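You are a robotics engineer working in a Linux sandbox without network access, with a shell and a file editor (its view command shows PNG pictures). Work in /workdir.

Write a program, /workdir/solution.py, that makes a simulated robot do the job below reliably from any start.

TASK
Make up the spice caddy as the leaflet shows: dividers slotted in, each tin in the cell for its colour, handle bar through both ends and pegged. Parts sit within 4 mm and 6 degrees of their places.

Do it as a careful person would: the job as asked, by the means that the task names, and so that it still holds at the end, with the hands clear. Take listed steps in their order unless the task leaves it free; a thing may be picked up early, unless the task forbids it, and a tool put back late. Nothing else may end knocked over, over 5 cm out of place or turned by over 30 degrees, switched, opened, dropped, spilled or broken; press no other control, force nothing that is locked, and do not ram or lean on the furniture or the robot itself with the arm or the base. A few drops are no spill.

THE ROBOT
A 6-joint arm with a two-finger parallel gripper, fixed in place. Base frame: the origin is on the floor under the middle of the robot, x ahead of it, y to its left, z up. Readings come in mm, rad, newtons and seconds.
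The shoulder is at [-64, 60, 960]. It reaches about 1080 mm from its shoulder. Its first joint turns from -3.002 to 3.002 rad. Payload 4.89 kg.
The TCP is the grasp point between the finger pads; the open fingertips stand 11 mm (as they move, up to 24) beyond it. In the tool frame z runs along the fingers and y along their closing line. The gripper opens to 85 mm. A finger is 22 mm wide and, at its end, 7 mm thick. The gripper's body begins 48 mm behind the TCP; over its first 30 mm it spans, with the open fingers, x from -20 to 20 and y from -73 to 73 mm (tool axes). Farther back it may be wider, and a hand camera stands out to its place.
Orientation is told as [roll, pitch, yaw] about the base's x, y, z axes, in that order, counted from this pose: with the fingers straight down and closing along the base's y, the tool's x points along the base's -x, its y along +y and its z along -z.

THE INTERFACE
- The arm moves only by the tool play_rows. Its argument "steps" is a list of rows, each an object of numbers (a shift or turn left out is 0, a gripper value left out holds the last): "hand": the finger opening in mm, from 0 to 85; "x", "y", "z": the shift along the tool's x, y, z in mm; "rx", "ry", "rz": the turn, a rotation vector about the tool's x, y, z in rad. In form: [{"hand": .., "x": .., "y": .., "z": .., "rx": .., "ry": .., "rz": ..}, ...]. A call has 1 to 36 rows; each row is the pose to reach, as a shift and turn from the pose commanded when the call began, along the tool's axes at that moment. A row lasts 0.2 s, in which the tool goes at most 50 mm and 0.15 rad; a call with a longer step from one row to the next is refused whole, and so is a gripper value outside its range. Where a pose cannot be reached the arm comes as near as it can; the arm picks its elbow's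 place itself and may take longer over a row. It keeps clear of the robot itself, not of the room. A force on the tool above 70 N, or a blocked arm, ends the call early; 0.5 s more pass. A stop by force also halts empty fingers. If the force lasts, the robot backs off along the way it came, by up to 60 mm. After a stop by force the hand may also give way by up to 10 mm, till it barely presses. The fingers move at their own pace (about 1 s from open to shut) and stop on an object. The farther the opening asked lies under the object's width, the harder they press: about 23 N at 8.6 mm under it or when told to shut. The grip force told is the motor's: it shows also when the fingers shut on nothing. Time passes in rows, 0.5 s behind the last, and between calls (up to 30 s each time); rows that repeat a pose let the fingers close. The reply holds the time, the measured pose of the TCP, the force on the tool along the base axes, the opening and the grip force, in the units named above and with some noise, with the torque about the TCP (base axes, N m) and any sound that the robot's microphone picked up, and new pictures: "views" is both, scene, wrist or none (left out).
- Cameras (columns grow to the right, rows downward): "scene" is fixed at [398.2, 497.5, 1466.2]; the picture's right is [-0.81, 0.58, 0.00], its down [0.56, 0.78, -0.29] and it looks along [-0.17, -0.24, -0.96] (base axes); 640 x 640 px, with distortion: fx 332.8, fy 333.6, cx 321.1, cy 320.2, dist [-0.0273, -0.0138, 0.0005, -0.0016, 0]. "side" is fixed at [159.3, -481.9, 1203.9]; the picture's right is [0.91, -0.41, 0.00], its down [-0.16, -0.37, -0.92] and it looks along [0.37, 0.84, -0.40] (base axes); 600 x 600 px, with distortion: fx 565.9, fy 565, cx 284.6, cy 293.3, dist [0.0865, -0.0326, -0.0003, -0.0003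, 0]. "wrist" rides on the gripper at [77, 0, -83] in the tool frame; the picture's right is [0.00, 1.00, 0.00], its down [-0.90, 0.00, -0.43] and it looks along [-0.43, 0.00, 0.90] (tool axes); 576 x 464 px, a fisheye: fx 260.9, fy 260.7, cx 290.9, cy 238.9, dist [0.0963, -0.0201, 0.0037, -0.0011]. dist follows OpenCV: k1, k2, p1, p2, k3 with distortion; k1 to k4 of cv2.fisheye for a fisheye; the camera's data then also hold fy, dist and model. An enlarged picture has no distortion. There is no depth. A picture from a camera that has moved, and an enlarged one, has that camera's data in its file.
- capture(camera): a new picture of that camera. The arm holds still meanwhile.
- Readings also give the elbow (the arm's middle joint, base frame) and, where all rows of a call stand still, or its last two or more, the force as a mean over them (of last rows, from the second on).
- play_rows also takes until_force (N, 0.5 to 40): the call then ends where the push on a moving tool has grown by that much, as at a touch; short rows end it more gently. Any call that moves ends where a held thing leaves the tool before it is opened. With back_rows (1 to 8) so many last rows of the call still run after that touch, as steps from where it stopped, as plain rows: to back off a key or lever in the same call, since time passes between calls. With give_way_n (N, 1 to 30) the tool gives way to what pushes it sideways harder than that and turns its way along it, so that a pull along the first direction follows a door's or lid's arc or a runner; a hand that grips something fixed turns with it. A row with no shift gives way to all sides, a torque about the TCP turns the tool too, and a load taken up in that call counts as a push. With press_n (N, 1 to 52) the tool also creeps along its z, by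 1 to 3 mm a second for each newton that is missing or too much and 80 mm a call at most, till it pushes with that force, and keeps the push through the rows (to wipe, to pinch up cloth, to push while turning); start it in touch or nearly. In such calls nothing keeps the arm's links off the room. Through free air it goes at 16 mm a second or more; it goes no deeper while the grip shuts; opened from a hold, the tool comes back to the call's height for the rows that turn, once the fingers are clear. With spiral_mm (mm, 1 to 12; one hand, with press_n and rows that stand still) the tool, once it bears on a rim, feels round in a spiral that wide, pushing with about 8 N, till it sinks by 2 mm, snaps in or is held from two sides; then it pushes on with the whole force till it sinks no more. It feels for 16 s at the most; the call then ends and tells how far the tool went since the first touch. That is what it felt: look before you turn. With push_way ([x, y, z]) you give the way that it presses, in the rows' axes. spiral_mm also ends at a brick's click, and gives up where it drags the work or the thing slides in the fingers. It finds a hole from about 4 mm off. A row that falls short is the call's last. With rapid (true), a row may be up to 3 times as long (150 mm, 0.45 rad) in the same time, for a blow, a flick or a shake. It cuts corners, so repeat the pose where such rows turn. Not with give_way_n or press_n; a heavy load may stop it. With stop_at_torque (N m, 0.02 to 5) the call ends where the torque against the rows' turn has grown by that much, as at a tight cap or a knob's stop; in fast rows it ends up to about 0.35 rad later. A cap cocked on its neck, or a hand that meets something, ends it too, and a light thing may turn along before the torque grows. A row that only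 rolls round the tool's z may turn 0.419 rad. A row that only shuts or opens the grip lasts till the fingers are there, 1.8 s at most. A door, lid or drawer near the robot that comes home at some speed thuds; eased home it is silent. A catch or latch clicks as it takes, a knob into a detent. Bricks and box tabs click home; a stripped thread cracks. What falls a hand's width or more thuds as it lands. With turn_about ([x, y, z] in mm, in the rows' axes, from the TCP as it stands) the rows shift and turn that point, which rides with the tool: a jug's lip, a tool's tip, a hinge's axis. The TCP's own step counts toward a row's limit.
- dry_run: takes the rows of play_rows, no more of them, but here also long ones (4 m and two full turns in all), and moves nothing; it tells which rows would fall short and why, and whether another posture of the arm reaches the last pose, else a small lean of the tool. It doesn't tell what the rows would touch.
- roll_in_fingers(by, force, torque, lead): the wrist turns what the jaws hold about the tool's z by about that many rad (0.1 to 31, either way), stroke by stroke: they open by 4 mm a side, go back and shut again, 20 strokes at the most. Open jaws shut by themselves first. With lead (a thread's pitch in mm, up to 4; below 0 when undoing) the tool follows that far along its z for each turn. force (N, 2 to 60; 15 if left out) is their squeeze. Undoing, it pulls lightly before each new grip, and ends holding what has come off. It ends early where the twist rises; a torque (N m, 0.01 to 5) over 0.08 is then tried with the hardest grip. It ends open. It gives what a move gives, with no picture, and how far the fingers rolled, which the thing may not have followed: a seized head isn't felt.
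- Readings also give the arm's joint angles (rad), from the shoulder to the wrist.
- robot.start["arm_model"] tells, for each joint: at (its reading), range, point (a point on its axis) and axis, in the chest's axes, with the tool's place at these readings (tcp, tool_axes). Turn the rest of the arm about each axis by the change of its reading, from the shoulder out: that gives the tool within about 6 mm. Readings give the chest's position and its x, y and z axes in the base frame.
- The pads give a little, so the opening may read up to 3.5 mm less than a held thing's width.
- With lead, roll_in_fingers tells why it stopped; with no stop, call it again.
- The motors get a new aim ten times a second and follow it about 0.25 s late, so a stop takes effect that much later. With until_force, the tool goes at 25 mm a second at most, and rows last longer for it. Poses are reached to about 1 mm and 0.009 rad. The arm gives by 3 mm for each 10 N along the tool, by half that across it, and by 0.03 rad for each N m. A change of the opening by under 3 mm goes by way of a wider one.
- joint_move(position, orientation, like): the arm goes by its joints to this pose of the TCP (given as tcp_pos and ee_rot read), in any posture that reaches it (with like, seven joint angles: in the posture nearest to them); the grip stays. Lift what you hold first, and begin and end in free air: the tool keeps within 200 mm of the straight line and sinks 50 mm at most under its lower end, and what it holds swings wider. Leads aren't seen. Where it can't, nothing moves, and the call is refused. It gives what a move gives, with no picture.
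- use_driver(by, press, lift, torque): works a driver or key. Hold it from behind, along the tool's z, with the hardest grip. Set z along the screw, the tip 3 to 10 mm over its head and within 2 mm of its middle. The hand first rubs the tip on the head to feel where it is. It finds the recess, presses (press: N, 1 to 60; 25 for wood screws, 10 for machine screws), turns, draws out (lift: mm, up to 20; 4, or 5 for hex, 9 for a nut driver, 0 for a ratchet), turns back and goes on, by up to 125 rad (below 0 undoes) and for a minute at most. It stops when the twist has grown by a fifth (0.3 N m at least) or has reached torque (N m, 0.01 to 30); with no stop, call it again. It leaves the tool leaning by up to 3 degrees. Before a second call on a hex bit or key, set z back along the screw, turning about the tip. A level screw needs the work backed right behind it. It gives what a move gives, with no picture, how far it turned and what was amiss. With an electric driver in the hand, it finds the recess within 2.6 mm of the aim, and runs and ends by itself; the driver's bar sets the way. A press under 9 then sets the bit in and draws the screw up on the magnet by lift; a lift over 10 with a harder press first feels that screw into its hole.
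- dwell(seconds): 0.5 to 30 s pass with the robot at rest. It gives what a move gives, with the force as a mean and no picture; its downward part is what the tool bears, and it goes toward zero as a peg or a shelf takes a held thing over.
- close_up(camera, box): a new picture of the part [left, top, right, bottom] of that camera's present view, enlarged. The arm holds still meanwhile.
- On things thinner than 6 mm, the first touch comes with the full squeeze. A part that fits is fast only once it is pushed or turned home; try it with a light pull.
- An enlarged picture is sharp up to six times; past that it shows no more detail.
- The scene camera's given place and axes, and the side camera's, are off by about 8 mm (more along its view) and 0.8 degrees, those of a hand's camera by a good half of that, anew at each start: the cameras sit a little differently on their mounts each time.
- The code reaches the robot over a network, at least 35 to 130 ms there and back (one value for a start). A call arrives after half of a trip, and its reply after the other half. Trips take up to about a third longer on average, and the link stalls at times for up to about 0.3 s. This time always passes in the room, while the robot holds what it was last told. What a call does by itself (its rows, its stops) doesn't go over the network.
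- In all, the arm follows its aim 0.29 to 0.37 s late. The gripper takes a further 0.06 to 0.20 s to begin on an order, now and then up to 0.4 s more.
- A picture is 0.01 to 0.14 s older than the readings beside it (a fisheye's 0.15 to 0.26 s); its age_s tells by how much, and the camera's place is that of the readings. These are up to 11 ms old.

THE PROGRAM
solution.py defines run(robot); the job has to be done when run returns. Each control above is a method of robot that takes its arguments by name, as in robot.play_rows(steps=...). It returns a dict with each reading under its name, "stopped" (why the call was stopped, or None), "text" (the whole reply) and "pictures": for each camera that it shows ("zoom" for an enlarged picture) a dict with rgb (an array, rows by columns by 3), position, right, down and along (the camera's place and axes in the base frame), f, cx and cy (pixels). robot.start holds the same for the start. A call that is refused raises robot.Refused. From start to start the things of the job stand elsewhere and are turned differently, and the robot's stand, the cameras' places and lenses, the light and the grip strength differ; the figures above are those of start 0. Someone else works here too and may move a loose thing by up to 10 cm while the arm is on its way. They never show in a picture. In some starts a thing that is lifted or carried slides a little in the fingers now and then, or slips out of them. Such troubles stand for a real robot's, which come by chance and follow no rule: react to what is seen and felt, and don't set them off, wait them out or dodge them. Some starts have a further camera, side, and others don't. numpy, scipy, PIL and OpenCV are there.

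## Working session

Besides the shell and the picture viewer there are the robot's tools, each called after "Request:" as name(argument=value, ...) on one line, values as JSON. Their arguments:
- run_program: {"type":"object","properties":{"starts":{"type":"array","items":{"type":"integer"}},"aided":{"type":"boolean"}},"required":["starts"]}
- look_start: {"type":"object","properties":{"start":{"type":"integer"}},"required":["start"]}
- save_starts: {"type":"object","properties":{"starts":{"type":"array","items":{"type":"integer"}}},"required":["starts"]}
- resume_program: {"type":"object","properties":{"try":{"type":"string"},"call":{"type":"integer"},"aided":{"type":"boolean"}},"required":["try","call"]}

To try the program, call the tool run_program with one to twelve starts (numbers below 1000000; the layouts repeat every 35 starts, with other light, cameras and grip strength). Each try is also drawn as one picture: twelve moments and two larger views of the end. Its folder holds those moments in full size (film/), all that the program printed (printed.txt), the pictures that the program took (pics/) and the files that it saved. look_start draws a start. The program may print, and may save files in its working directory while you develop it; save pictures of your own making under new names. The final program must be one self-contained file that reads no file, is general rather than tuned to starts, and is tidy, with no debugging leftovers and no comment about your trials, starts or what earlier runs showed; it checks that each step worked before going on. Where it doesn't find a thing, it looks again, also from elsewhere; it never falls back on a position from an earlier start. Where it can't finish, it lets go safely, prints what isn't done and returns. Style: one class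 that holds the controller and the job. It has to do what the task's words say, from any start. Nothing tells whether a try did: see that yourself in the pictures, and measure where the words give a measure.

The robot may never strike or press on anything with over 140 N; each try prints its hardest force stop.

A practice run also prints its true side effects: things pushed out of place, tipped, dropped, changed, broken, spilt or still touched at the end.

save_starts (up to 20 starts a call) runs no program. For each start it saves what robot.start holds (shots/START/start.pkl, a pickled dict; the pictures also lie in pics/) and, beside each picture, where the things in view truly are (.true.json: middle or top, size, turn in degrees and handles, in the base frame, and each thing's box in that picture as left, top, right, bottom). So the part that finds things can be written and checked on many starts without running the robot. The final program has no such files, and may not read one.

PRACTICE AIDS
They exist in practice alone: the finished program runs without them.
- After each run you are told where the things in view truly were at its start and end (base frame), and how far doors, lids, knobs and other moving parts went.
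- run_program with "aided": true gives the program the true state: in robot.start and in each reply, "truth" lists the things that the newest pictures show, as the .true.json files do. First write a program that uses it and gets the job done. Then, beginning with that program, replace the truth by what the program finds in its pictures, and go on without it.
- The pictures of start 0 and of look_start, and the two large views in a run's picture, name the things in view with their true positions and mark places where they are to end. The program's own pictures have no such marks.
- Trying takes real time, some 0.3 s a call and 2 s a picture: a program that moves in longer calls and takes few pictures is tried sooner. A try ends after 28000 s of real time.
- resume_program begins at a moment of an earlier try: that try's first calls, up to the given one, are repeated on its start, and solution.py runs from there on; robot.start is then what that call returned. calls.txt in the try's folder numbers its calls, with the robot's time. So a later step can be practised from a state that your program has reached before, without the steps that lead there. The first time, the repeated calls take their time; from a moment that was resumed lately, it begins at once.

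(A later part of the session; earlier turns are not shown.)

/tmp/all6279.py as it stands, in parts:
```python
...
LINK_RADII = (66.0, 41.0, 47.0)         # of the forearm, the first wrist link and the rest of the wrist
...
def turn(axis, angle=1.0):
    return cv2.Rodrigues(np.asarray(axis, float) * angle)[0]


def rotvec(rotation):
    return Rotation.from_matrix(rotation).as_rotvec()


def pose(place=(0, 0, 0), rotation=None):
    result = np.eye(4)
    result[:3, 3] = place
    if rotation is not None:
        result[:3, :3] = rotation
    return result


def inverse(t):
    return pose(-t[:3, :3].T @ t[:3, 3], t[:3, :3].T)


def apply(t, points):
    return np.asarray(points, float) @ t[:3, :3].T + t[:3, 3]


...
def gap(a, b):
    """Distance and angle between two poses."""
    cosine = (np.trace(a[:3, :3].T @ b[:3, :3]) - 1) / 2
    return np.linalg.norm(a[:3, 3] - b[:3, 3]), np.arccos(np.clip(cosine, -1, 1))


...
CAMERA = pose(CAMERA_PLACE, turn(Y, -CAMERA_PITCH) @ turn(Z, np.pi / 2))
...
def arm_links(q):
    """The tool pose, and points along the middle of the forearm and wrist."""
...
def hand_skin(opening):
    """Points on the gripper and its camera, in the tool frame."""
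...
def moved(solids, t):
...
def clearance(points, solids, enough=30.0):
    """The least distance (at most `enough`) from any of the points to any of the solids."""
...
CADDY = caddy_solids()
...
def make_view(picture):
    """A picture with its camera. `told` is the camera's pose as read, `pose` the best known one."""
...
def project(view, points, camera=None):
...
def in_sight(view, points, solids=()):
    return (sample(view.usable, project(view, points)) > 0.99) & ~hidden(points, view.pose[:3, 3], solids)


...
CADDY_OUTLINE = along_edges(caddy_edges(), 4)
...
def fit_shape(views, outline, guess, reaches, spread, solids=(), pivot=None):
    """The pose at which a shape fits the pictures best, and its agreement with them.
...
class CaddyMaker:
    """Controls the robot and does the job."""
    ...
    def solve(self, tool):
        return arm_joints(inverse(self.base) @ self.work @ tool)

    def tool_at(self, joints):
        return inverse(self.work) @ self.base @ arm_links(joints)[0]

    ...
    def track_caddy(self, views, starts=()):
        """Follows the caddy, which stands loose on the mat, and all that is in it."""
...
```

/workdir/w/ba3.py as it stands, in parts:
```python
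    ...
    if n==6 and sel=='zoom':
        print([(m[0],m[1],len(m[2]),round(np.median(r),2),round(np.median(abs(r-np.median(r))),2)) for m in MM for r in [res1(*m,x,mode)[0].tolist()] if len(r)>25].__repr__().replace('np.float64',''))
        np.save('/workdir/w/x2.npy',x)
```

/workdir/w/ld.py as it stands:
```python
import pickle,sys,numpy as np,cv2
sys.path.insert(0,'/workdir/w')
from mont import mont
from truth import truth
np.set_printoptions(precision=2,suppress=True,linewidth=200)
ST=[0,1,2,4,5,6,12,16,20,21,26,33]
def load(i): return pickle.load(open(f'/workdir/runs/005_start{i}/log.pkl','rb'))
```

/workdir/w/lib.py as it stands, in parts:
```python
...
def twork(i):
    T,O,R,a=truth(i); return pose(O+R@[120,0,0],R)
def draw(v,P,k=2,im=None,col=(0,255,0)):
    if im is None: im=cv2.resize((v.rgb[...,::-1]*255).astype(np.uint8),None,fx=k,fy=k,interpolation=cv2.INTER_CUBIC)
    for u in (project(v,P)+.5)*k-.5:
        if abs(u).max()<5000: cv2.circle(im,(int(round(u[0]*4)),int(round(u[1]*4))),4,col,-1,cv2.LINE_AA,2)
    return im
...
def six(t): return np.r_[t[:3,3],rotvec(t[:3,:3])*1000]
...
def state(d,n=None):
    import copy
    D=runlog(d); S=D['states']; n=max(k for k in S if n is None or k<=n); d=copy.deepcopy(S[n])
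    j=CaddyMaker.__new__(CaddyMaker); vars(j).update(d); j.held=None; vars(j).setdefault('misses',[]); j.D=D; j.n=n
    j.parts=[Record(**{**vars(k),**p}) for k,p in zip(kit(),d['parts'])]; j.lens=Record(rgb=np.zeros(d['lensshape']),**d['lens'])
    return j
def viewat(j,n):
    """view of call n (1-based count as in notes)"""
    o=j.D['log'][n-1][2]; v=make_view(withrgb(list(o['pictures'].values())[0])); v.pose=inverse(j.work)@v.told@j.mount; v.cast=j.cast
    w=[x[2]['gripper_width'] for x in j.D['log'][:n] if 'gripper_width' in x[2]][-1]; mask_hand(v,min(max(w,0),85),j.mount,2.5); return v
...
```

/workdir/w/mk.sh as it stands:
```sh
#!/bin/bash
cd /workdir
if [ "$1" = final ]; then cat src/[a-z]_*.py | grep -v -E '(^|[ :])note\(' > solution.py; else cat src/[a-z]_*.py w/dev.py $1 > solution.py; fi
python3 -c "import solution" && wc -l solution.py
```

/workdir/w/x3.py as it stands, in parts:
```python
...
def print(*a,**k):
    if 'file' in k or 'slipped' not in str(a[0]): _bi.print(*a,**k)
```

```bash
cd /workdir/w; cat > t30.py <<'E'
from lib import *
for d in ('024_start81','024_start87'):
    j=state(d,51); L=j.D['log']
    print({k:np.round(c['position']) for k,c in j.D['start']['pictures'].items()}, j.base[:3,3])
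    ims=[]
    for n in (51,53,58,60,62):
        v=viewat(j,n); j.caddy=pose(); j.track_caddy([v])
        ims.append(cv2.resize(draw(v,CADDY_OUTLINE[:,:3],1),(320,320)))
    cv2.imwrite('/tmp/%s.png'%d[-2:],np.hstack(ims))
cv2.imwrite('/tmp/a.png',np.vstack([cv2.imread('/tmp/81.png'),cv2.imread('/tmp/87.png')]))
import pickle
for i in range(35):
    s=pickle.load(open(f'/workdir/shots/{i}/start.pkl','rb')); w=twork(i)
    print(i,w[:2,3].round(),round(np.degrees(np.arctan2(w[1,0],w[0,0]))),{k:np.round(c['position']) for k,c in s['pictures'].items() if k!='wrist'})
E
python3 t30.py | sed 's/array//g' | tr -s ' '
```

```text
{'scene': ([ 56., -649., 1468.]), 'wrist': ([ 496., -152., 1118.]), 'side': ([-410., -642., 1305.])} [ 60.1 0. 960. ]
caddy [ 1.1 0.6 0. -0. 0. 8.1] 0.2
caddy [ 4.5 -0.7 -0.1 -0. 0. 24.6] 0.36
caddy [-2. 0.5 -0. 0. -0. -5.2] 0.07
{'scene': ([ 400., -649., 1466.]), 'wrist': ([ 281., -411., 1122.]), 'side': ([-1116., -991., 1639.])} [ 60. 0. 960.]
caddy [ 3.1 8.5 0. 0. 0. -2.8] 0.7
caddy [ 2.1 9.6 0.1 -0. -0. 7.1] 0.74
caddy [ 2.6 8.7 -0. 0. 0. 1.3] 0.66
0 [560. 380.] 0 {'scene': ([ 398., 498., 1466.]), 'side': ([ 159., -482., 1204.])}
1 [760. 330.] 0 {'scene': ([ 400., 644., 1307.]), 'side': ([ 552., 1239., 1294.])}
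2 [660. 330.] 0 {'scene': ([ 224., -641., 1472.]), 'side': ([ 21., 946., 1315.])}
3 [660. 430.] 0 {'scene': ([ 226., 647., 1308.]), 'side': ([-706., 1430., 1479.])}
4 [710. 330.] 0 {'scene': ([ 404., 646., 1308.]), 'side': ([ 112., 1452., 1469.])}
5 [ 760. -270.] 0 {'scene': ([ 227., -496., 1470.]), 'side': ([ -127., -1332., 1182.])}
6 [610. 380.] 0 {'scene': ([ 398., 647., 1466.]), 'side': ([ 327., -508., 1187.])}
7 [560. 430.] 0 {'scene': ([ 56., 499., 1467.]), 'side': ([-127., 1480., 1366.])}
8 [ 760. -170.] 0 {'scene': ([ 404., 642., 1311.]), 'side': ([ 95., -879., 1243.])}
9 [710. 330.] 0 {'scene': ([ 403., -641., 1311.]), 'side': ([ 63., -408., 1260.])}
10 [560. 330.] 0 {'scene': ([ 400., 498., 1466.]), 'side': ([ 304., 1203., 1313.])}
11 [ 488. -516.] -45 {'scene': ([ 400., -647., 1306.]), 'side': ([-758., -688., 1373.])}
12 [ 760. -170.] 0 {'scene': ([ 225., -645., 1469.]), 'side': ([ 424., -1011., 1327.])}
13 [710. 380.] 0 {'scene': ([ 404., 647., 1467.]), 'side': ([ 536., 1283., 1252.])}
14 [560. 430.] 0 {'scene': ([ 403., 497., 1306.]), 'side': ([ 254., -432., 1281.])}
15 [660. 230.] 0 {'scene': ([ 405., -493., 1311.]), 'side': ([ 131., 998., 1072.])}
16 [660. 330.] 0 {'scene': ([ 404., 498., 1307.]), 'side': ([ 11., 1108., 1247.])}
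17 [ 488. -516.] -45 {'scene': ([ 400., -648., 1466.]), 'side': ([ -690., -1049., 1458.])}
18 [610. 480.] 0 {'scene': ([ 402., 650., 1306.]), 'side': ([ 184., -442., 1244.])}
19 [610. 380.] 0 {'scene': ([ 403., -641., 1312.]), 'side': ([ -248., -1030., 1348.])}
20 [ 559. -446.] -45 {'scene': ([ 401., -645., 1467.]), 'side': ([ 859., 416., 1269.])}
21 [610. 380.] 0 {'scene': ([ 57., 498., 1309.]), 'side': ([-104., 1406., 1325.])}
22 [560. 430.] 0 {'scene': ([ 399., 646., 1466.]), 'side': ([-155., 1038., 1214.])}
23 [ 559. -446.] -45 {'scene': ([ 400., -649., 1306.]), 'side': ([-694., -699., 1494.])}
24 [ 760. -170.] 0 {'scene': ([ 227., -496., 1470.]), 'side': ([-189., 706., 1318.])}
25 [660. 330.] 0 {'scene': ([ 404., -641., 1472.]), 'side': ([-206., 1788., 1528.])}
26 [660. 480.] 0 {'scene': ([ 402., 648., 1466.]), 'side': ([ -12., -256., 1194.])}
27 [610. 380.] 0 {'scene': ([ 58., 499., 1309.]), 'side': ([ 353., -502., 1175.])}
28 [660. 330.] 0 {'scene': ([ 400., 646., 1467.]), 'side': ([ 335., -865., 1405.])}
29 [610. 330.] 0 {'scene': ([ 226., 498., 1468.]), 'side': ([ 125., 1113., 1264.])}
30 [760. -70.] 0 {'scene': ([ 403., 494., 1468.]), 'side': ([ 520., 1138., 1378.])}
31 [610. 380.] 0 {'scene': ([ 402., 649., 1306.]), 'side': ([-325., 1325., 1273.])}
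32 [610. 380.] 0 {'scene': ([ 400., 647., 1466.]), 'side': ([ -9., 1538., 1342.])}
33 [710. 380.] 0 {'scene': ([ 401., -492., 1310.]), 'side': ([ -5., 1417., 1428.])}
34 [610. 380.] 0 {'scene': ([ 400., 499., 1466.]), 'side': ([ 209., -526., 1189.])}
```

View /tmp/a.png

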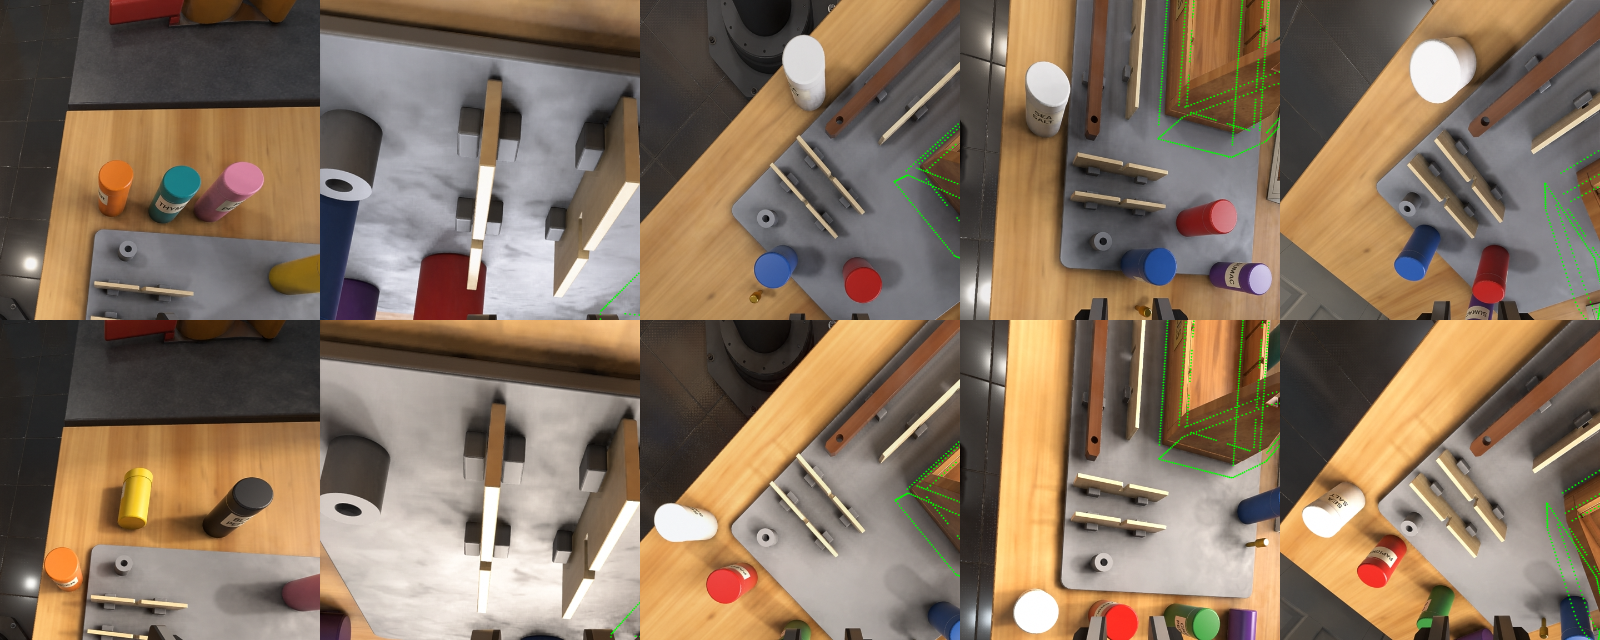

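```bash
cd /workdir/w; cat > t30.py <<'E'
from lib import *
ims=[cv2.imread(f'/workdir/shots/{i}/pics/000_side.png') for i in (20,25,17)]
cv2.imwrite('/tmp/a.png',np.hstack([cv2.resize(i,(520,520)) for i in ims]))
for d in ('024_start81',):
    j=state(d,51); L=j.D['log']; t=0
    for n in list(range(6,11))+list(range(50,62))+list(range(77,83)):
        name,kw,o=L[n-1]
        if 'steps' in kw: print(n,len(kw['steps']),round(o['time']-t,1),np.round(np.delete(o['joint angles'],2),2).tolist(),o['force'])
        t=o.get('time',t)
E
ls ../shots/20 ../shots/20/pics; python3 t30.py
```

```text
../shots/20:
pics
start.pkl

../shots/20/pics:
000_scene.json
000_scene.png
000_scene.true.json
000_side.json
000_side.png
000_side.true.json
000_wrist.json
000_wrist.png
000_wrist.true.json
6 10 14.3 [-1.32, 0.75, 0.79, 1.34, 2.01, 0.35] [0.9, 0.7, 0.4]
8 16 3.1 [-1.98, 0.62, 1.07, 1.35, 1.19, 0.16] [-0.1, 0.1, -0.4]
10 12 3.3 [-1.54, 0.87, 0.63, 1.45, 1.38, 0.66] [0.5, -0.4, 0.3]
50 12 76.1 [-1.02, 0.16, 1.93, 1.72, 1.02, 1.14] [0.5, -0.1, 0.1]
52 28 35.6 [-1.94, 0.33, 2.33, 2.94, 0.91, -1.21] [-0.5, 0.5, 0.4]
54 11 1.1 [-1.93, 0.34, 2.33, 2.95, 0.91, -1.2] [0.1, -0.1, 0.1]
55 2 1.2 [-1.93, 0.34, 2.33, 2.95, 0.91, -1.2] [-0.8, -0.3, -0.3]
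56 10 1.1 [-1.96, 0.19, 2.33, 2.74, 0.93, -1.3] [0.2, -0.6, 0.3]
57 17 4.3 [-1.49, 0.65, 0.9, 1.34, 1.6, 0.04] [-0.3, 0.4, -1.3]
59 14 3.1 [-1.92, 0.45, 1.38, 1.54, 1.12, 0.22] [0.6, 0.6, 1.2]
61 15 4.0 [-1.3, 0.13, 1.82, 2.18, 1.82, 0.13] [0.1, 0.4, 0.4]
77 13 50.5 [-0.71, 0.75, 2.63, 4.15, 1.57, -0.04] [0.0, 0.3, 0.7]
79 11 2.2 [-0.71, 0.82, 2.57, 4.15, 1.57, -0.04] [0.8, 0.0, 1.5]
80 2 1.2 [-0.7, 0.82, 2.57, 4.15, 1.57, -0.04] [1.1, 0.3, 0.7]
81 9 1.3 [-0.73, 0.91, 2.64, 4.35, 1.51, -0.12] [-0.6, 0.4, 2.1]
82 21 5.0 [-0.74, 0.41, 1.22, 1.42, 1.57, 0.05] [-0.4, 0.5, 0.3]
```

View /tmp/a.png

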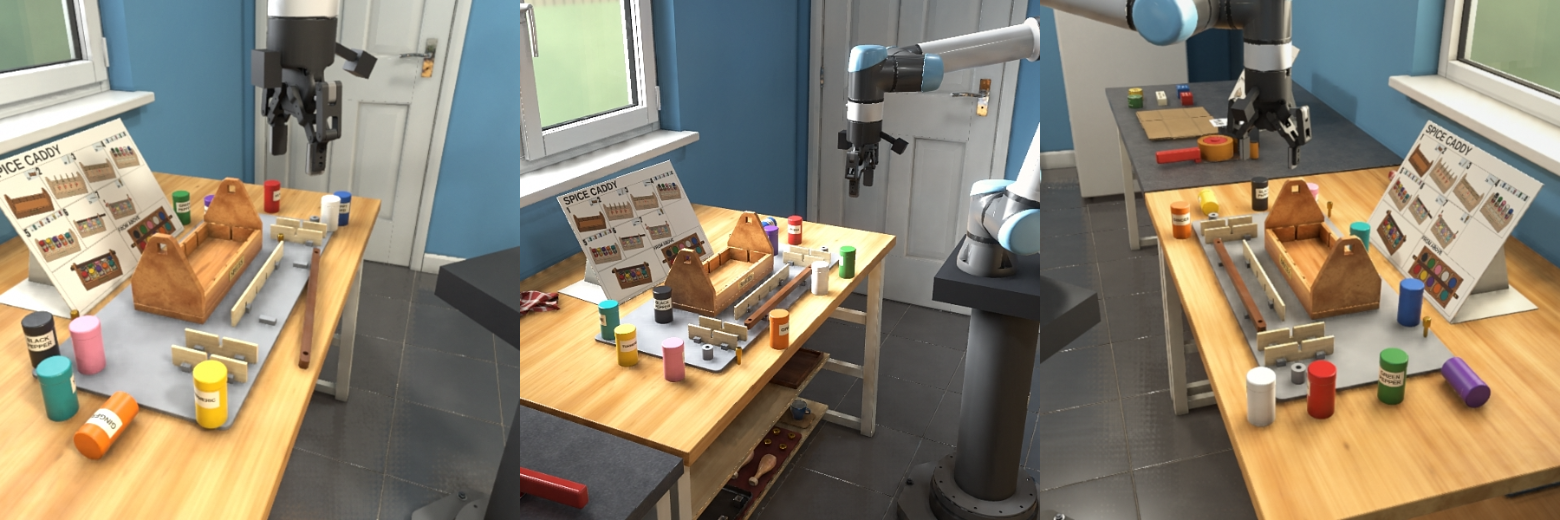

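```bash
cd /workdir/w; cat > t30.py <<'E'
from lib import *
import lib
for d in ('024_start81','024_start87'):
    j=state(d,51); L=j.D['log']; out=[]
    for n in list(range(3,52))[::1]+list(range(57,76)):
        if not L[n-1][2]['pictures']: continue
        v=viewat(j,n); j.caddy=pose(); 
        if in_sight(v,CADDY_OUTLINE[:,:3],CADDY).sum()<150: continue
        f=max((fit_shape([v],lambda e:CADDY_OUTLINE,pose((0,y,0)),(10,6,4,2.5,1.5,1),[10,10,.4,0,0,.05],moved(CADDY,pose((0,y,0)))) for y in (0,15,30)),key=lambda r:r[1])
        out.append((n,round(f[0][1,3]),round(f[1],1)))
    print(out)
    j.caddy=pose()
    O=inverse(j.work)@j.base
    for n in (52,56,57,59,61):
        j.reply=[x[2] for x in L[:n-1] if 'tcp_pos' in x[2]][-1]; a=j.tool; r=[]
        for s in L[n-1][1]['steps']:
            t=a@pose([s['x'],s['y'],s['z']],turn([s['rx'],s['ry'],s['rz']])); q=j.solve(t)
            if q is None: continue
            tool,sp=arm_links(q)
            r.append(min(round(clearance(apply(O@tool,hand_skin(21)),CADDY,300)),*[round(clearance(apply(O,s),CADDY,300)-r) for s,r in zip(sp,LINK_RADII)]))
        print(n,r)
E
python3 t30.py | sed 's/np.float64//g'; ls ../runs/024_start81/film
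```

```text
[(3, 0, (0.9)), (17, 0, (1.0)), (19, 0, (0.8)), (21, 0, (1.0)), (23, -1, (0.9)), (25, 0, (0.9)), (27, 0, (0.8)), (29, 0, (0.9)), (33, 0, (0.7)), (35, 0, (1.0)), (37, 0, (1.0)), (39, 0, (1.0)), (60, 38, (0.9)), (66, 37, (1.0)), (68, 36, (0.9)), (70, 36, (0.9)), (72, 37, (0.9))]
52 [139, 154, 155, 149, 141, 136, 133, 130, 121, 114, 114, 126, 124, 123, 109, 109, 112, 116, 120, 126, 132, 138, 143, 148, 151, 152, 152, 152]
56 [162, 188, 218, 228, 234, 234, 234, 234, 234, 234]
57 [139, 137, 135, 134, 131, 130, 133, 135, 135, 137, 140, 145, 151, 156, 157, 157, 157]
59 [124, 130, 139, 151, 164, 179, 194, 210, 227, 234, 234, 234, 234, 234]
61 [216, 192, 180, 162, 141, 124, 113, 110, 113, 118, 126, 132, 134, 134, 134]
[(3, 0, (1.0)), (17, 0, (1.0)), (19, 0, (0.9)), (21, -1, (1.0)), (23, 0, (1.0)), (25, 0, (0.9)), (27, 0, (0.8)), (29, 0, (0.9)), (33, 0, (0.7)), (35, 0, (0.9)), (37, 0, (0.9)), (39, 0, (1.0)), (60, 21, (0.9)), (69, 22, (0.6)), (71, 32, (0.3))]
52 [135, 150, 151, 145, 138, 133, 131, 128, 120, 113, 116, 127, 125, 125, 109, 110, 113, 117, 122, 128, 134, 140, 146, 150, 153, 154, 154, 154]
56 [162, 189, 220, 230, 234, 234, 234, 234, 234, 234]
57 [140, 138, 136, 135, 132, 132, 134, 135, 135, 138, 141, 146, 152, 156, 158, 158, 158]
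59 [128, 134, 143, 155, 168, 182, 198, 213, 230, 234, 234, 234, 234, 234]
61 [220, 197, 186, 167, 146, 128, 115, 111, 114, 118, 126, 132, 134, 134, 134]
00_0s.png
01_17s.png
02_29s.png
03_52s.png
04_73s.png
05_91s.png
06_140s.png
07_171s.png
08_211s.png
09_261s.png
10_297s.png
11_359s.png
```

```bash
cd /workdir/w; cat > t31.py <<'E'
from lib import *
j=state('024_start81',51); L=j.D['log']
calls=[(n,L[n-1][1]) for n in range(40,60) if L[n-1][0]=='play_rows']
open('/workdir/solution.py','w').write('''
import numpy as np,cv2,pickle
CALLS=%r
def run(robot):
    ims=[]
    for n,kw in CALLS:
        o=robot.play_rows(**kw)
        ims.append((n,robot.capture(camera='side')['pictures']['side']['rgb']))
        print(n,[l[:150] for l in o['text'].split('\\n') if l.split(':')[0] not in ('time','tcp_pos','ee_rot','force','moment','gripper_width','grip_force','joint angles','elbow','chest position','chest axes') and 'joints allow' not in l])
    pickle.dump(ims,open('ims.pkl','wb'))
'''%calls)
E
python3 t31.py
```

```text
(no output)
```

Request:
resume_program(try="024_start81", call=39)

```text
start 81: the program ran to its end; ended at 114 s after 24 calls; force stops 0; side effects: none; picture: runs/025_start81/film.png
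truly, at the start (base frame, mm): short divider middle [553.0, -267.0, 768.0], turned -45.0 degrees; short divider middle [585.0, -235.0, 768.0], turned -45.0 degrees; short divider middle [239.0, -581.0, 768.0], turned -45.0 degrees; short divider middle [206.0, -614.0, 768.0], turned -45.0 degrees; long divider middle [403.0, -431.0, 768.0], turned -135.0 degrees; black spice tin middle [852.0, -423.0, 761.0], turned 44.0 degrees; green spice tin middle [568.0, -600.0, 790.0], turned 133.0 degrees; pink spice tin middle [756.0, -206.0, 780.0], turned -3.0 degrees; white spice tin middle [205.0, -472.0, 780.0], turned -51.0 degrees; blue spice tin middle [175.0, -697.0, 790.0], turned -25.0 degrees; red spice tin middle [284.0, -709.0, 790.0], turned 43.0 degrees; yellow spice tin middle [748.0, -344.0, 790.0], turned 110.0 degrees; purple spice tin middle [278.0, -813.0, 790.0], turned -158.0 degrees; orange spice tin middle [651.0, -102.0, 780.0], turned -130.0 degrees; teal spice tin middle [703.0, -163.0, 780.0], turned -44.0 degrees; handle bar middle [366.0, -395.0, 768.0], turned -135.0 degrees
truly, at the end (base frame, mm): short divider middle [554.0, -266.0, 768.0], turned -45.0 degrees; short divider middle [587.0, -233.0, 768.0], turned -45.0 degrees; short divider middle [240.0, -580.0, 768.0], turned -45.0 degrees; short divider middle [208.0, -613.0, 768.0], turned -45.0 degrees; long divider middle [404.0, -430.0, 768.0], turned -135.0 degrees; black spice tin middle [852.0, -423.0, 761.0], turned 44.0 degrees; green spice tin middle [570.0, -598.0, 790.0], turned 133.0 degrees; pink spice tin middle [756.0, -206.0, 780.0], turned -3.0 degrees; white spice tin middle [205.0, -472.0, 780.0], turned -51.0 degrees; blue spice tin middle [176.0, -695.0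, 790.0], turned -25.0 degrees; red spice tin middle [286.0, -707.0, 790.0], turned 43.0 degrees; yellow spice tin middle [749.0, -342.0, 790.0], turned 110.0 degrees; purple spice tin middle [279.0, -811.0, 790.0], turned -158.0 degrees; orange spice tin middle [651.0, -102.0, 780.0], turned -130.0 degrees; teal spice tin middle [703.0, -163.0, 780.0], turned -44.0 degrees; handle bar middle [367.0, -394.0, 768.0], turned -135.0 degrees
40 ['mean force: [0.62, -0.16, 0.1]']
42 ['mean force: [-0.07, 0.01, -0.09]']
44 ['mean force: [0.33, 0.19, 0.2]']
46 ['mean force: [0.0, 0.01, 0.08]']
48 ['mean force: [0.15, -0.07, 0.16]']
50 ['mean force: [-0.03, 0.0, 0.22]']
52 ["out of reach, approached as far as the arm can: row 24 (row 24: the arm would meet the robot's body; short by 26.0 mm and 0.0 rad)"]
54 ["out of reach, approached as far as the arm can: row 1 (row 1: the arm would meet the robot's body; short by 5.0 mm and 0.0 rad)"]
55 ['mean force: [-0.14, -0.15, -0.2]']
56 ["out of reach, approached as far as the arm can: row 2 (row 2: the arm would meet the robot's body; short by 35.0 mm and 0.052 rad)"]
57 ['mean force: [-0.31, -0.06, 0.29]']
59 ["out of reach, approached as far as the arm can: row 11 (row 11: the arm would meet the robot's body; short by 12.0 mm and 0.052 rad)"]
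```

```bash
cd /workdir/w; cat > t30.py <<'E'
from lib import *
I=pickle.load(open('/workdir/runs/025_start81/ims.pkl','rb'))
j=state('024_start81',51); v=make_view(j.D['start']['pictures']['side'])
c=project(v,apply(j.work,[0,0,80])).astype(int); ims=[]
for n,im in I:
    im=np.pad(im[...,::-1],((200,200),(200,200),(0,0)))[c[1]+40:c[1]+320,c[0]+60:c[0]+340].copy(); cv2.putText(im,str(n),(5,20),0,.7,(0,255,0),2)
    for u in project(v,apply(j.work,[(0,-159,161),(0,159,161),(-69,-159,0),(69,-159,0)])): cv2.circle(im,(int(u[0]-c[0]+140),int(u[1]-c[1]+160)),2,(0,255,0),-1)
    ims.append(im)
cv2.imwrite('/tmp/a.png',np.vstack([np.hstack(ims[:6]),np.hstack(ims[6:])]))
E
python3 t30.py
```

```text
(no output)
```

View /tmp/a.png

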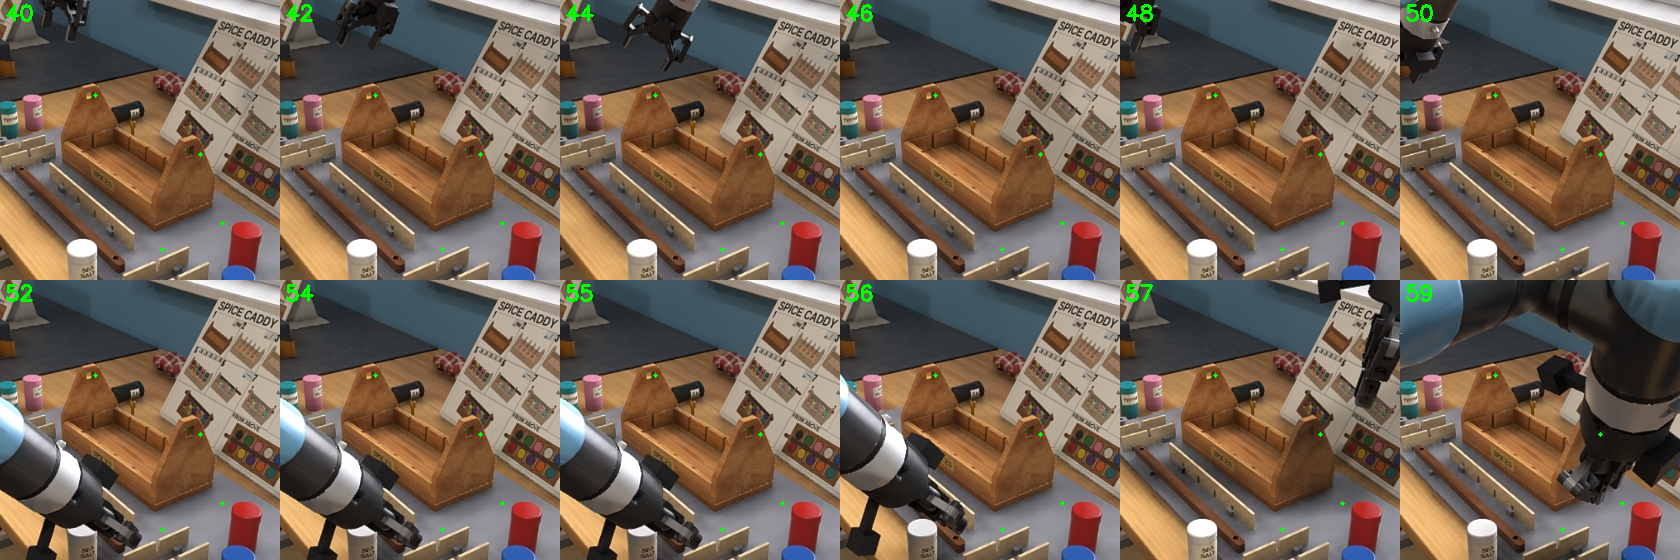

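```bash
cd /workdir/w; cat > t30.py <<'E'
from lib import *
for d in ('024_start81',):
    j=state(d,51); L=j.D['log']; O=inverse(j.work)@j.base
    for n in (38,40):
        j.reply=[x[2] for x in L[:n-1] if 'tcp_pos' in x[2]][-1]; a=j.tool; r=[]
        print(n,a[:3,3])
        for s in L[n-1][1]['steps']:
            t=a@pose([s['x'],s['y'],s['z']],turn([s['rx'],s['ry'],s['rz']])); q=j.solve(t)
            tool,sp=arm_links(q)
            print('  ',t[:3,3].round(),np.round(q,2).tolist(),round(clearance(apply(O@tool,hand_skin(85)),CADDY,300)),*[round(clearance(apply(O,s),CADDY,300)-r) for s,r in zip(sp,LINK_RADII)])
E
python3 t30.py | tr -s ' '
```

```text
38 [ 37.4 67. 234.2]
 [ 21. 84. 211.] [-1.01, 0.74, 0.98, 1.29, 1.39, 0.36] 49 234 259 198
 [ 5. 102. 188.] [-0.98, 0.74, 1.03, 1.3, 1.41, 0.36] 19 231 254 165
 [-11. 119. 165.] [-0.95, 0.75, 1.08, 1.32, 1.44, 0.36] -4 216 229 132
 [ -3. 104. 169.] [-0.99, 0.76, 1.05, 1.29, 1.41, 0.33] 1 211 234 145
 [ 10. 79. 177.] [-1.04, 0.79, 0.99, 1.25, 1.36, 0.29] 23 208 231 170
 [ 24. 48. 186.] [-1.1, 0.82, 0.92, 1.2, 1.3, 0.24] 57 210 235 169
 [ 34. 22. 194.] [-1.15, 0.84, 0.86, 1.15, 1.25, 0.19] 87 215 239 156
 [ 40. 6. 199.] [-1.17, 0.86, 0.83, 1.13, 1.22, 0.17] 90 220 242 158
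 [ 42. 1. 201.] [-1.18, 0.86, 0.82, 1.12, 1.21, 0.16] 86 222 243 159
 [ 42. 1. 201.] [-1.18, 0.86, 0.82, 1.12, 1.21, 0.16] 86 222 243 159
 [ 42. 1. 201.] [-1.18, 0.86, 0.82, 1.12, 1.21, 0.16] 86 222 243 159
40 [ 40.8 1.6 199.5]
 [ 26. 22. 177.] [-1.15, 0.85, 0.9, 1.17, 1.24, 0.16] 81 197 221 136
 [ 11. 43. 155.] [-1.12, 0.84, 0.97, 1.2, 1.28, 0.17] 55 174 199 130
 [ -4. 64. 132.] [-1.08, 0.85, 1.02, 1.23, 1.31, 0.18] 33 153 177 131
 [ 3. 81. 136.] [-1.05, 0.84, 1.01, 1.24, 1.31, 0.17] 15 161 185 140
 [ 13. 111. 144.] [-1.0, 0.84, 0.98, 1.26, 1.32, 0.15] -4 178 201 125
 [ 23. 146. 153.] [-0.94, 0.84, 0.96, 1.28, 1.33, 0.13] 24 203 212 128
 [ 31. 182. 163.] [-0.88, 0.84, 0.93, 1.31, 1.34, 0.12] 0 230 217 143
 [ 36. 219. 174.] [-0.83, 0.83, 0.91, 1.33, 1.35, 0.1] 7 224 228 155
 [ 40. 255. 186.] [-0.77, 0.83, 0.89, 1.35, 1.36, 0.08] 43 223 240 167
 [ 42. 291. 198.] [-0.72, 0.82, 0.86, 1.37, 1.37, 0.07] 75 228 252 187
 [ 41. 327. 211.] [-0.67, 0.82, 0.84, 1.4, 1.38, 0.06] 114 234 259 219
 [ 39. 357. 222.] [-0.63, 0.81, 0.83, 1.41, 1.38, 0.04] 147 234 259 247
 [ 37. 375. 229.] [-0.6, 0.81, 0.81, 1.43, 1.39, 0.04] 166 234 259 253
 [ 36. 380. 231.] [-0.59, 0.81, 0.81, 1.43, 1.39, 0.04] 172 234 259 253
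 [ 36. 380. 231.] [-0.59, 0.81, 0.81, 1.43, 1.39, 0.04] 172 234 259 253
 [ 36. 380. 231.] [-0.59, 0.81, 0.81, 1.43, 1.39, 0.04] 172 234 259 253
```

```bash
cd /workdir/w; cat > t30.py <<'E'
from lib import *
for d in sorted(glob.glob('/workdir/runs/024_*')):
    d=d.split('/')[-1]
    j=state(d,51); L=j.D['log']; c0=0; worst=0
    for n,(name,kw,o) in enumerate(L,1):
        if name=='play_rows': j.reply=o
        for c in o['pictures'].values():
            u,_,vt=np.linalg.svd(np.column_stack([c['right'],c['down'],c['along']]))
            t=inverse(j.reading)@pose(c['position'],u@vt)@inverse(CAMERA); g=gap(t,pose())
            worst=max(worst,g[0])
            if (g[0]>4 or g[1]>.02) and c0<4: print(d,n,six(t),kw,{k:v for k,v in c.items() if k in('f','cx','cy','age_s')}); c0+=1
    print(d,round(worst,1))
E
python3 t30.py | tr -s ' '
```

```text
024_start73 1.6
024_start74 1.9
024_start78 2.2
024_start79 2.0
024_start81 1.8
024_start83 1.5
024_start84 1.9
024_start85 2.0
024_start87 1.7
024_start88 1.8
```

```bash
cd /workdir/w; cat > t30.py <<'E'
from lib import *
for d in sorted(glob.glob('/workdir/runs/024_*')):
    d=d.split('/')[-1]
    j=state(d,51); L=j.D['log']; c0=0; worst=0; bad=[]
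    for n,(name,kw,o) in enumerate(L,1):
        if name!='play_rows': continue
        j.reply=o; g=gap(j.tool_at(j.joints),j.tool)
        if g[0]>8:
            bad.append(n)
            if len(bad)<3: print(d,n,g,o['joint angles'],np.round(j.solve(j.tool),2).tolist(),o['chest position'],o['chest axes'])
    print(d,bad)
print(L[37][2]['text'])
print({k:v for k,v in state('024_start81',51).D['start']['arm_model'].items() if k in('point','range')})
E
python3 t30.py | tr -s ' '
```

```text
024_start73 []
024_start74 []
024_start78 []
024_start79 []
024_start81 []
024_start83 []
024_start84 []
024_start85 []
024_start87 []
024_start88 []
time: 70.0
tcp_pos: [611.5, 587.3, 1081.2]
ee_rot: [0.059, -0.04, -0.784]
force: [0.7, -0.6, 0.1]
mean force: [-0.14, 0.02, 0.15]
moment: [-0.02, 0.03, 0.01]
gripper_width: 85.1
grip_force: 0.0
joint angles: [0.66, 0.756, 0.0, 0.696, 1.515, 1.604, 1.44]
elbow: [286.1, 184.0, 1269.8]
joints allow a turn about the tool's z of: [1.571, -4.363]
chest position: [0.1, 0.1, 960.0]
chest axes: [[1.0, 0.0, 0.0], [0.0, 1.0, 0.0], [0.0, 0.0, 1.0]]
{'range': [[-2.96706, 2.96706], [-1.65806, 1.95477], [0.0, 0.0], [0.03491, 2.86234], [-1.15192, 4.76475], [-2.96706, 2.96706], [-3.05433, 3.05433]], 'point': [[60.0, 0.0, 0.0], [131.2, 118.2, 0.0], [131.2, 118.2, 0.0], [98.0, -14.7, 423.1], [421.4, -209.5, 317.7], [486.9, -100.7, 317.7], [572.6, -152.3, 217.7]]}
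```

```bash
cd /workdir/w; cat > x4.py <<'E'
def run(robot):
    import pickle,re
    j=CaddyMaker(robot); out=[]
    def probe(qs):
        rows=[]
        for q in qs:
            s=inverse(j.aim)@j.base@arm_links(q)[0]
            rows.append(dict(zip(('x','y','z','rx','ry','rz'),map(float,[*s[:3,3],*rotvec(s[:3,:3])]))))
        try: t=robot.dry_run(steps=rows)['text']
        except robot.Refused as e: t='REF '+str(e)
        out.append((np.array(qs),t))
    q0=j.joints; print(q0.round(2))
    rng=np.random.default_rng(1)
    for side in (1,-1):
        for sh,el in ((0,2.3),(.3,2.3),(.6,1.1),(1.0,.6),(-.4,2.2),(.8,2.0)):
            a=np.array([side*1.0,sh,el,sh+el,1.57,0]); b=a.copy(); b[0]=side*2.4
            probe([*np.linspace(q0,a,8)[1:],*np.linspace(a,b,29)[1:]])
    for k in range(60):
        pan=rng.uniform(-1.6,1.1); pitch=rng.uniform(-1,.8); lean=rng.uniform(-.7,.7); roll=rng.uniform(-2,2)
        a=np.array([pan,.3,2.2,2.5-pitch,1.57+lean,roll]); sh=rng.uniform(.5,1.3); b=np.array([pan,sh,2.85,sh+2.85-pitch,1.57+lean,roll])
        probe([*np.linspace(q0,a,8)[1:],*np.linspace(a,b,29)[1:]])
    pickle.dump(out,open('probe.pkl','wb'))
    print(out[0][1][:400])
E
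./mk.sh w/x4.py
```

```text
1776 solution.py
```

Request:
run_program(starts=[81,73], aided=true)

```text
start 81: the program ran to its end; ended at 6 s after 72 calls; force stops 0; side effects: none; picture: runs/026_start81/film.png
truly, at the start (base frame, mm): short divider middle [553.0, -267.0, 768.0], turned -45.0 degrees; short divider middle [585.0, -235.0, 768.0], turned -45.0 degrees; short divider middle [239.0, -581.0, 768.0], turned -45.0 degrees; short divider middle [206.0, -614.0, 768.0], turned -45.0 degrees; long divider middle [403.0, -431.0, 768.0], turned -135.0 degrees; black spice tin middle [852.0, -423.0, 761.0], turned 44.0 degrees; green spice tin middle [568.0, -600.0, 790.0], turned 133.0 degrees; pink spice tin middle [756.0, -206.0, 780.0], turned -3.0 degrees; white spice tin middle [205.0, -472.0, 780.0], turned -51.0 degrees; blue spice tin middle [175.0, -697.0, 790.0], turned -25.0 degrees; red spice tin middle [284.0, -709.0, 790.0], turned 43.0 degrees; yellow spice tin middle [748.0, -344.0, 790.0], turned 110.0 degrees; purple spice tin middle [278.0, -813.0, 790.0], turned -158.0 degrees; orange spice tin middle [651.0, -102.0, 780.0], turned -130.0 degrees; teal spice tin middle [703.0, -163.0, 780.0], turned -44.0 degrees; handle bar middle [366.0, -395.0, 768.0], turned -135.0 degrees
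truly, at the end (base frame, mm): short divider middle [553.0, -267.0, 768.0], turned -45.0 degrees; short divider middle [585.0, -235.0, 768.0], turned -45.0 degrees; short divider middle [239.0, -581.0, 768.0], turned -45.0 degrees; short divider middle [206.0, -614.0, 768.0], turned -45.0 degrees; long divider middle [403.0, -431.0, 768.0], turned -135.0 degrees; black spice tin middle [852.0, -423.0, 761.0], turned 44.0 degrees; green spice tin middle [568.0, -600.0, 790.0], turned 133.0 degrees; pink spice tin middle [756.0, -206.0, 780.0], turned -3.0 degrees; white spice tin middle [205.0, -472.0, 780.0], turned -51.0 degrees; blue spice tin middle [175.0, -697.0, 790.0], turned -25.0 degrees; red spice tin middle [284.0, -709.0, 790.0], turned 43.0 degrees; yellow spice tin middle [748.0, -344.0, 790.0], turned 110.0 degrees; purple spice tin middle [278.0, -813.0, 790.0], turned -158.0 degrees; orange spice tin middle [651.0, -102.0, 780.0], turned -130.0 degrees; teal spice tin middle [703.0, -163.0, 780.0], turned -44.0 degrees; handle bar middle [366.0, -395.0, 768.0], turned -135.0 degrees
[-0.5  0.1  1.8  1.8  1.6 -0.5]
would fall short: row 29, 30, 31, 32, 33, 34, 35 (row 29: the arm would meet the robot's body; short by 16.0 mm and 0.035 rad; no clear posture reaches the last pose from here; it does with the tool turned by [0.017, -0.524, 0.0] rad about the base axes)

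start 73: the program ran to its end; ended at 7 s after 72 calls; force stops 0; side effects: none; picture: runs/026_start73/film.png
truly, at the start (base frame, mm): short divider middle [530.0, 652.0, 768.0], turned 0.0 degrees; short divider middle [530.0, 698.0, 768.0], turned 0.0 degrees; short divider middle [530.0, 208.0, 768.0], turned 0.0 degrees; short divider middle [530.0, 162.0, 768.0], turned 0.0 degrees; long divider middle [540.0, 430.0, 768.0], turned -90.0 degrees; black spice tin middle [772.0, 739.0, 790.0], turned 69.0 degrees; green spice tin middle [639.0, 101.0, 790.0], turned 2.0 degrees; pink spice tin middle [691.0, 835.0, 780.0], turned 69.0 degrees; white spice tin middle [557.0, 103.0, 790.0], turned -18.0 degrees; blue spice tin middle [770.0, 1.0, 761.0], turned -176.0 degrees; red spice tin middle [693.0, 163.0, 790.0], turned -168.0 degrees; yellow spice tin middle [686.0, 641.0, 790.0], turned 102.0 degrees; purple spice tin middle [576.0, 35.0, 780.0], turned 162.0 degrees; orange spice tin middle [437.0, 752.0, 780.0], turned 119.0 degrees; teal spice tin middle [615.0, 823.0, 780.0], turned -159.0 degrees; handle bar middle [488.0, 430.0, 768.0], turned -90.0 degrees
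truly, at the end (base frame, mm): short divider middle [530.0, 652.0, 768.0], turned 0.0 degrees; short divider middle [530.0, 698.0, 768.0], turned 0.0 degrees; short divider middle [530.0, 208.0, 768.0], turned 0.0 degrees; short divider middle [530.0, 162.0, 768.0], turned 0.0 degrees; long divider middle [540.0, 430.0, 768.0], turned -90.0 degrees; black spice tin middle [772.0, 739.0, 790.0], turned 69.0 degrees; green spice tin middle [639.0, 101.0, 790.0], turned 2.0 degrees; pink spice tin middle [691.0, 835.0, 780.0], turned 69.0 degrees; white spice tin middle [557.0, 103.0, 790.0], turned -18.0 degrees; blue spice tin middle [770.0, 1.0, 761.0], turned -176.0 degrees; red spice tin middle [693.0, 163.0, 790.0], turned -168.0 degrees; yellow spice tin middle [686.0, 641.0, 790.0], turned 102.0 degrees; purple spice tin middle [576.0, 35.0, 780.0], turned 162.0 degrees; orange spice tin middle [437.0, 752.0, 780.0], turned 119.0 degrees; teal spice tin middle [615.0, 823.0, 780.0], turned -159.0 degrees; handle bar middle [488.0, 430.0, 768.0], turned -90.0 degrees
[-0.3 -0.   1.8  1.8  1.6 -0.3]
would fall short: row 29, 30, 31, 32, 33, 34, 35 (row 29: the arm would meet the robot's body; short by 23.0 mm and 0.052 rad; no clear posture reaches the last pose from here; it does with the tool turned by [0.017, -0.524, 0.0] rad about the base axes)
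```

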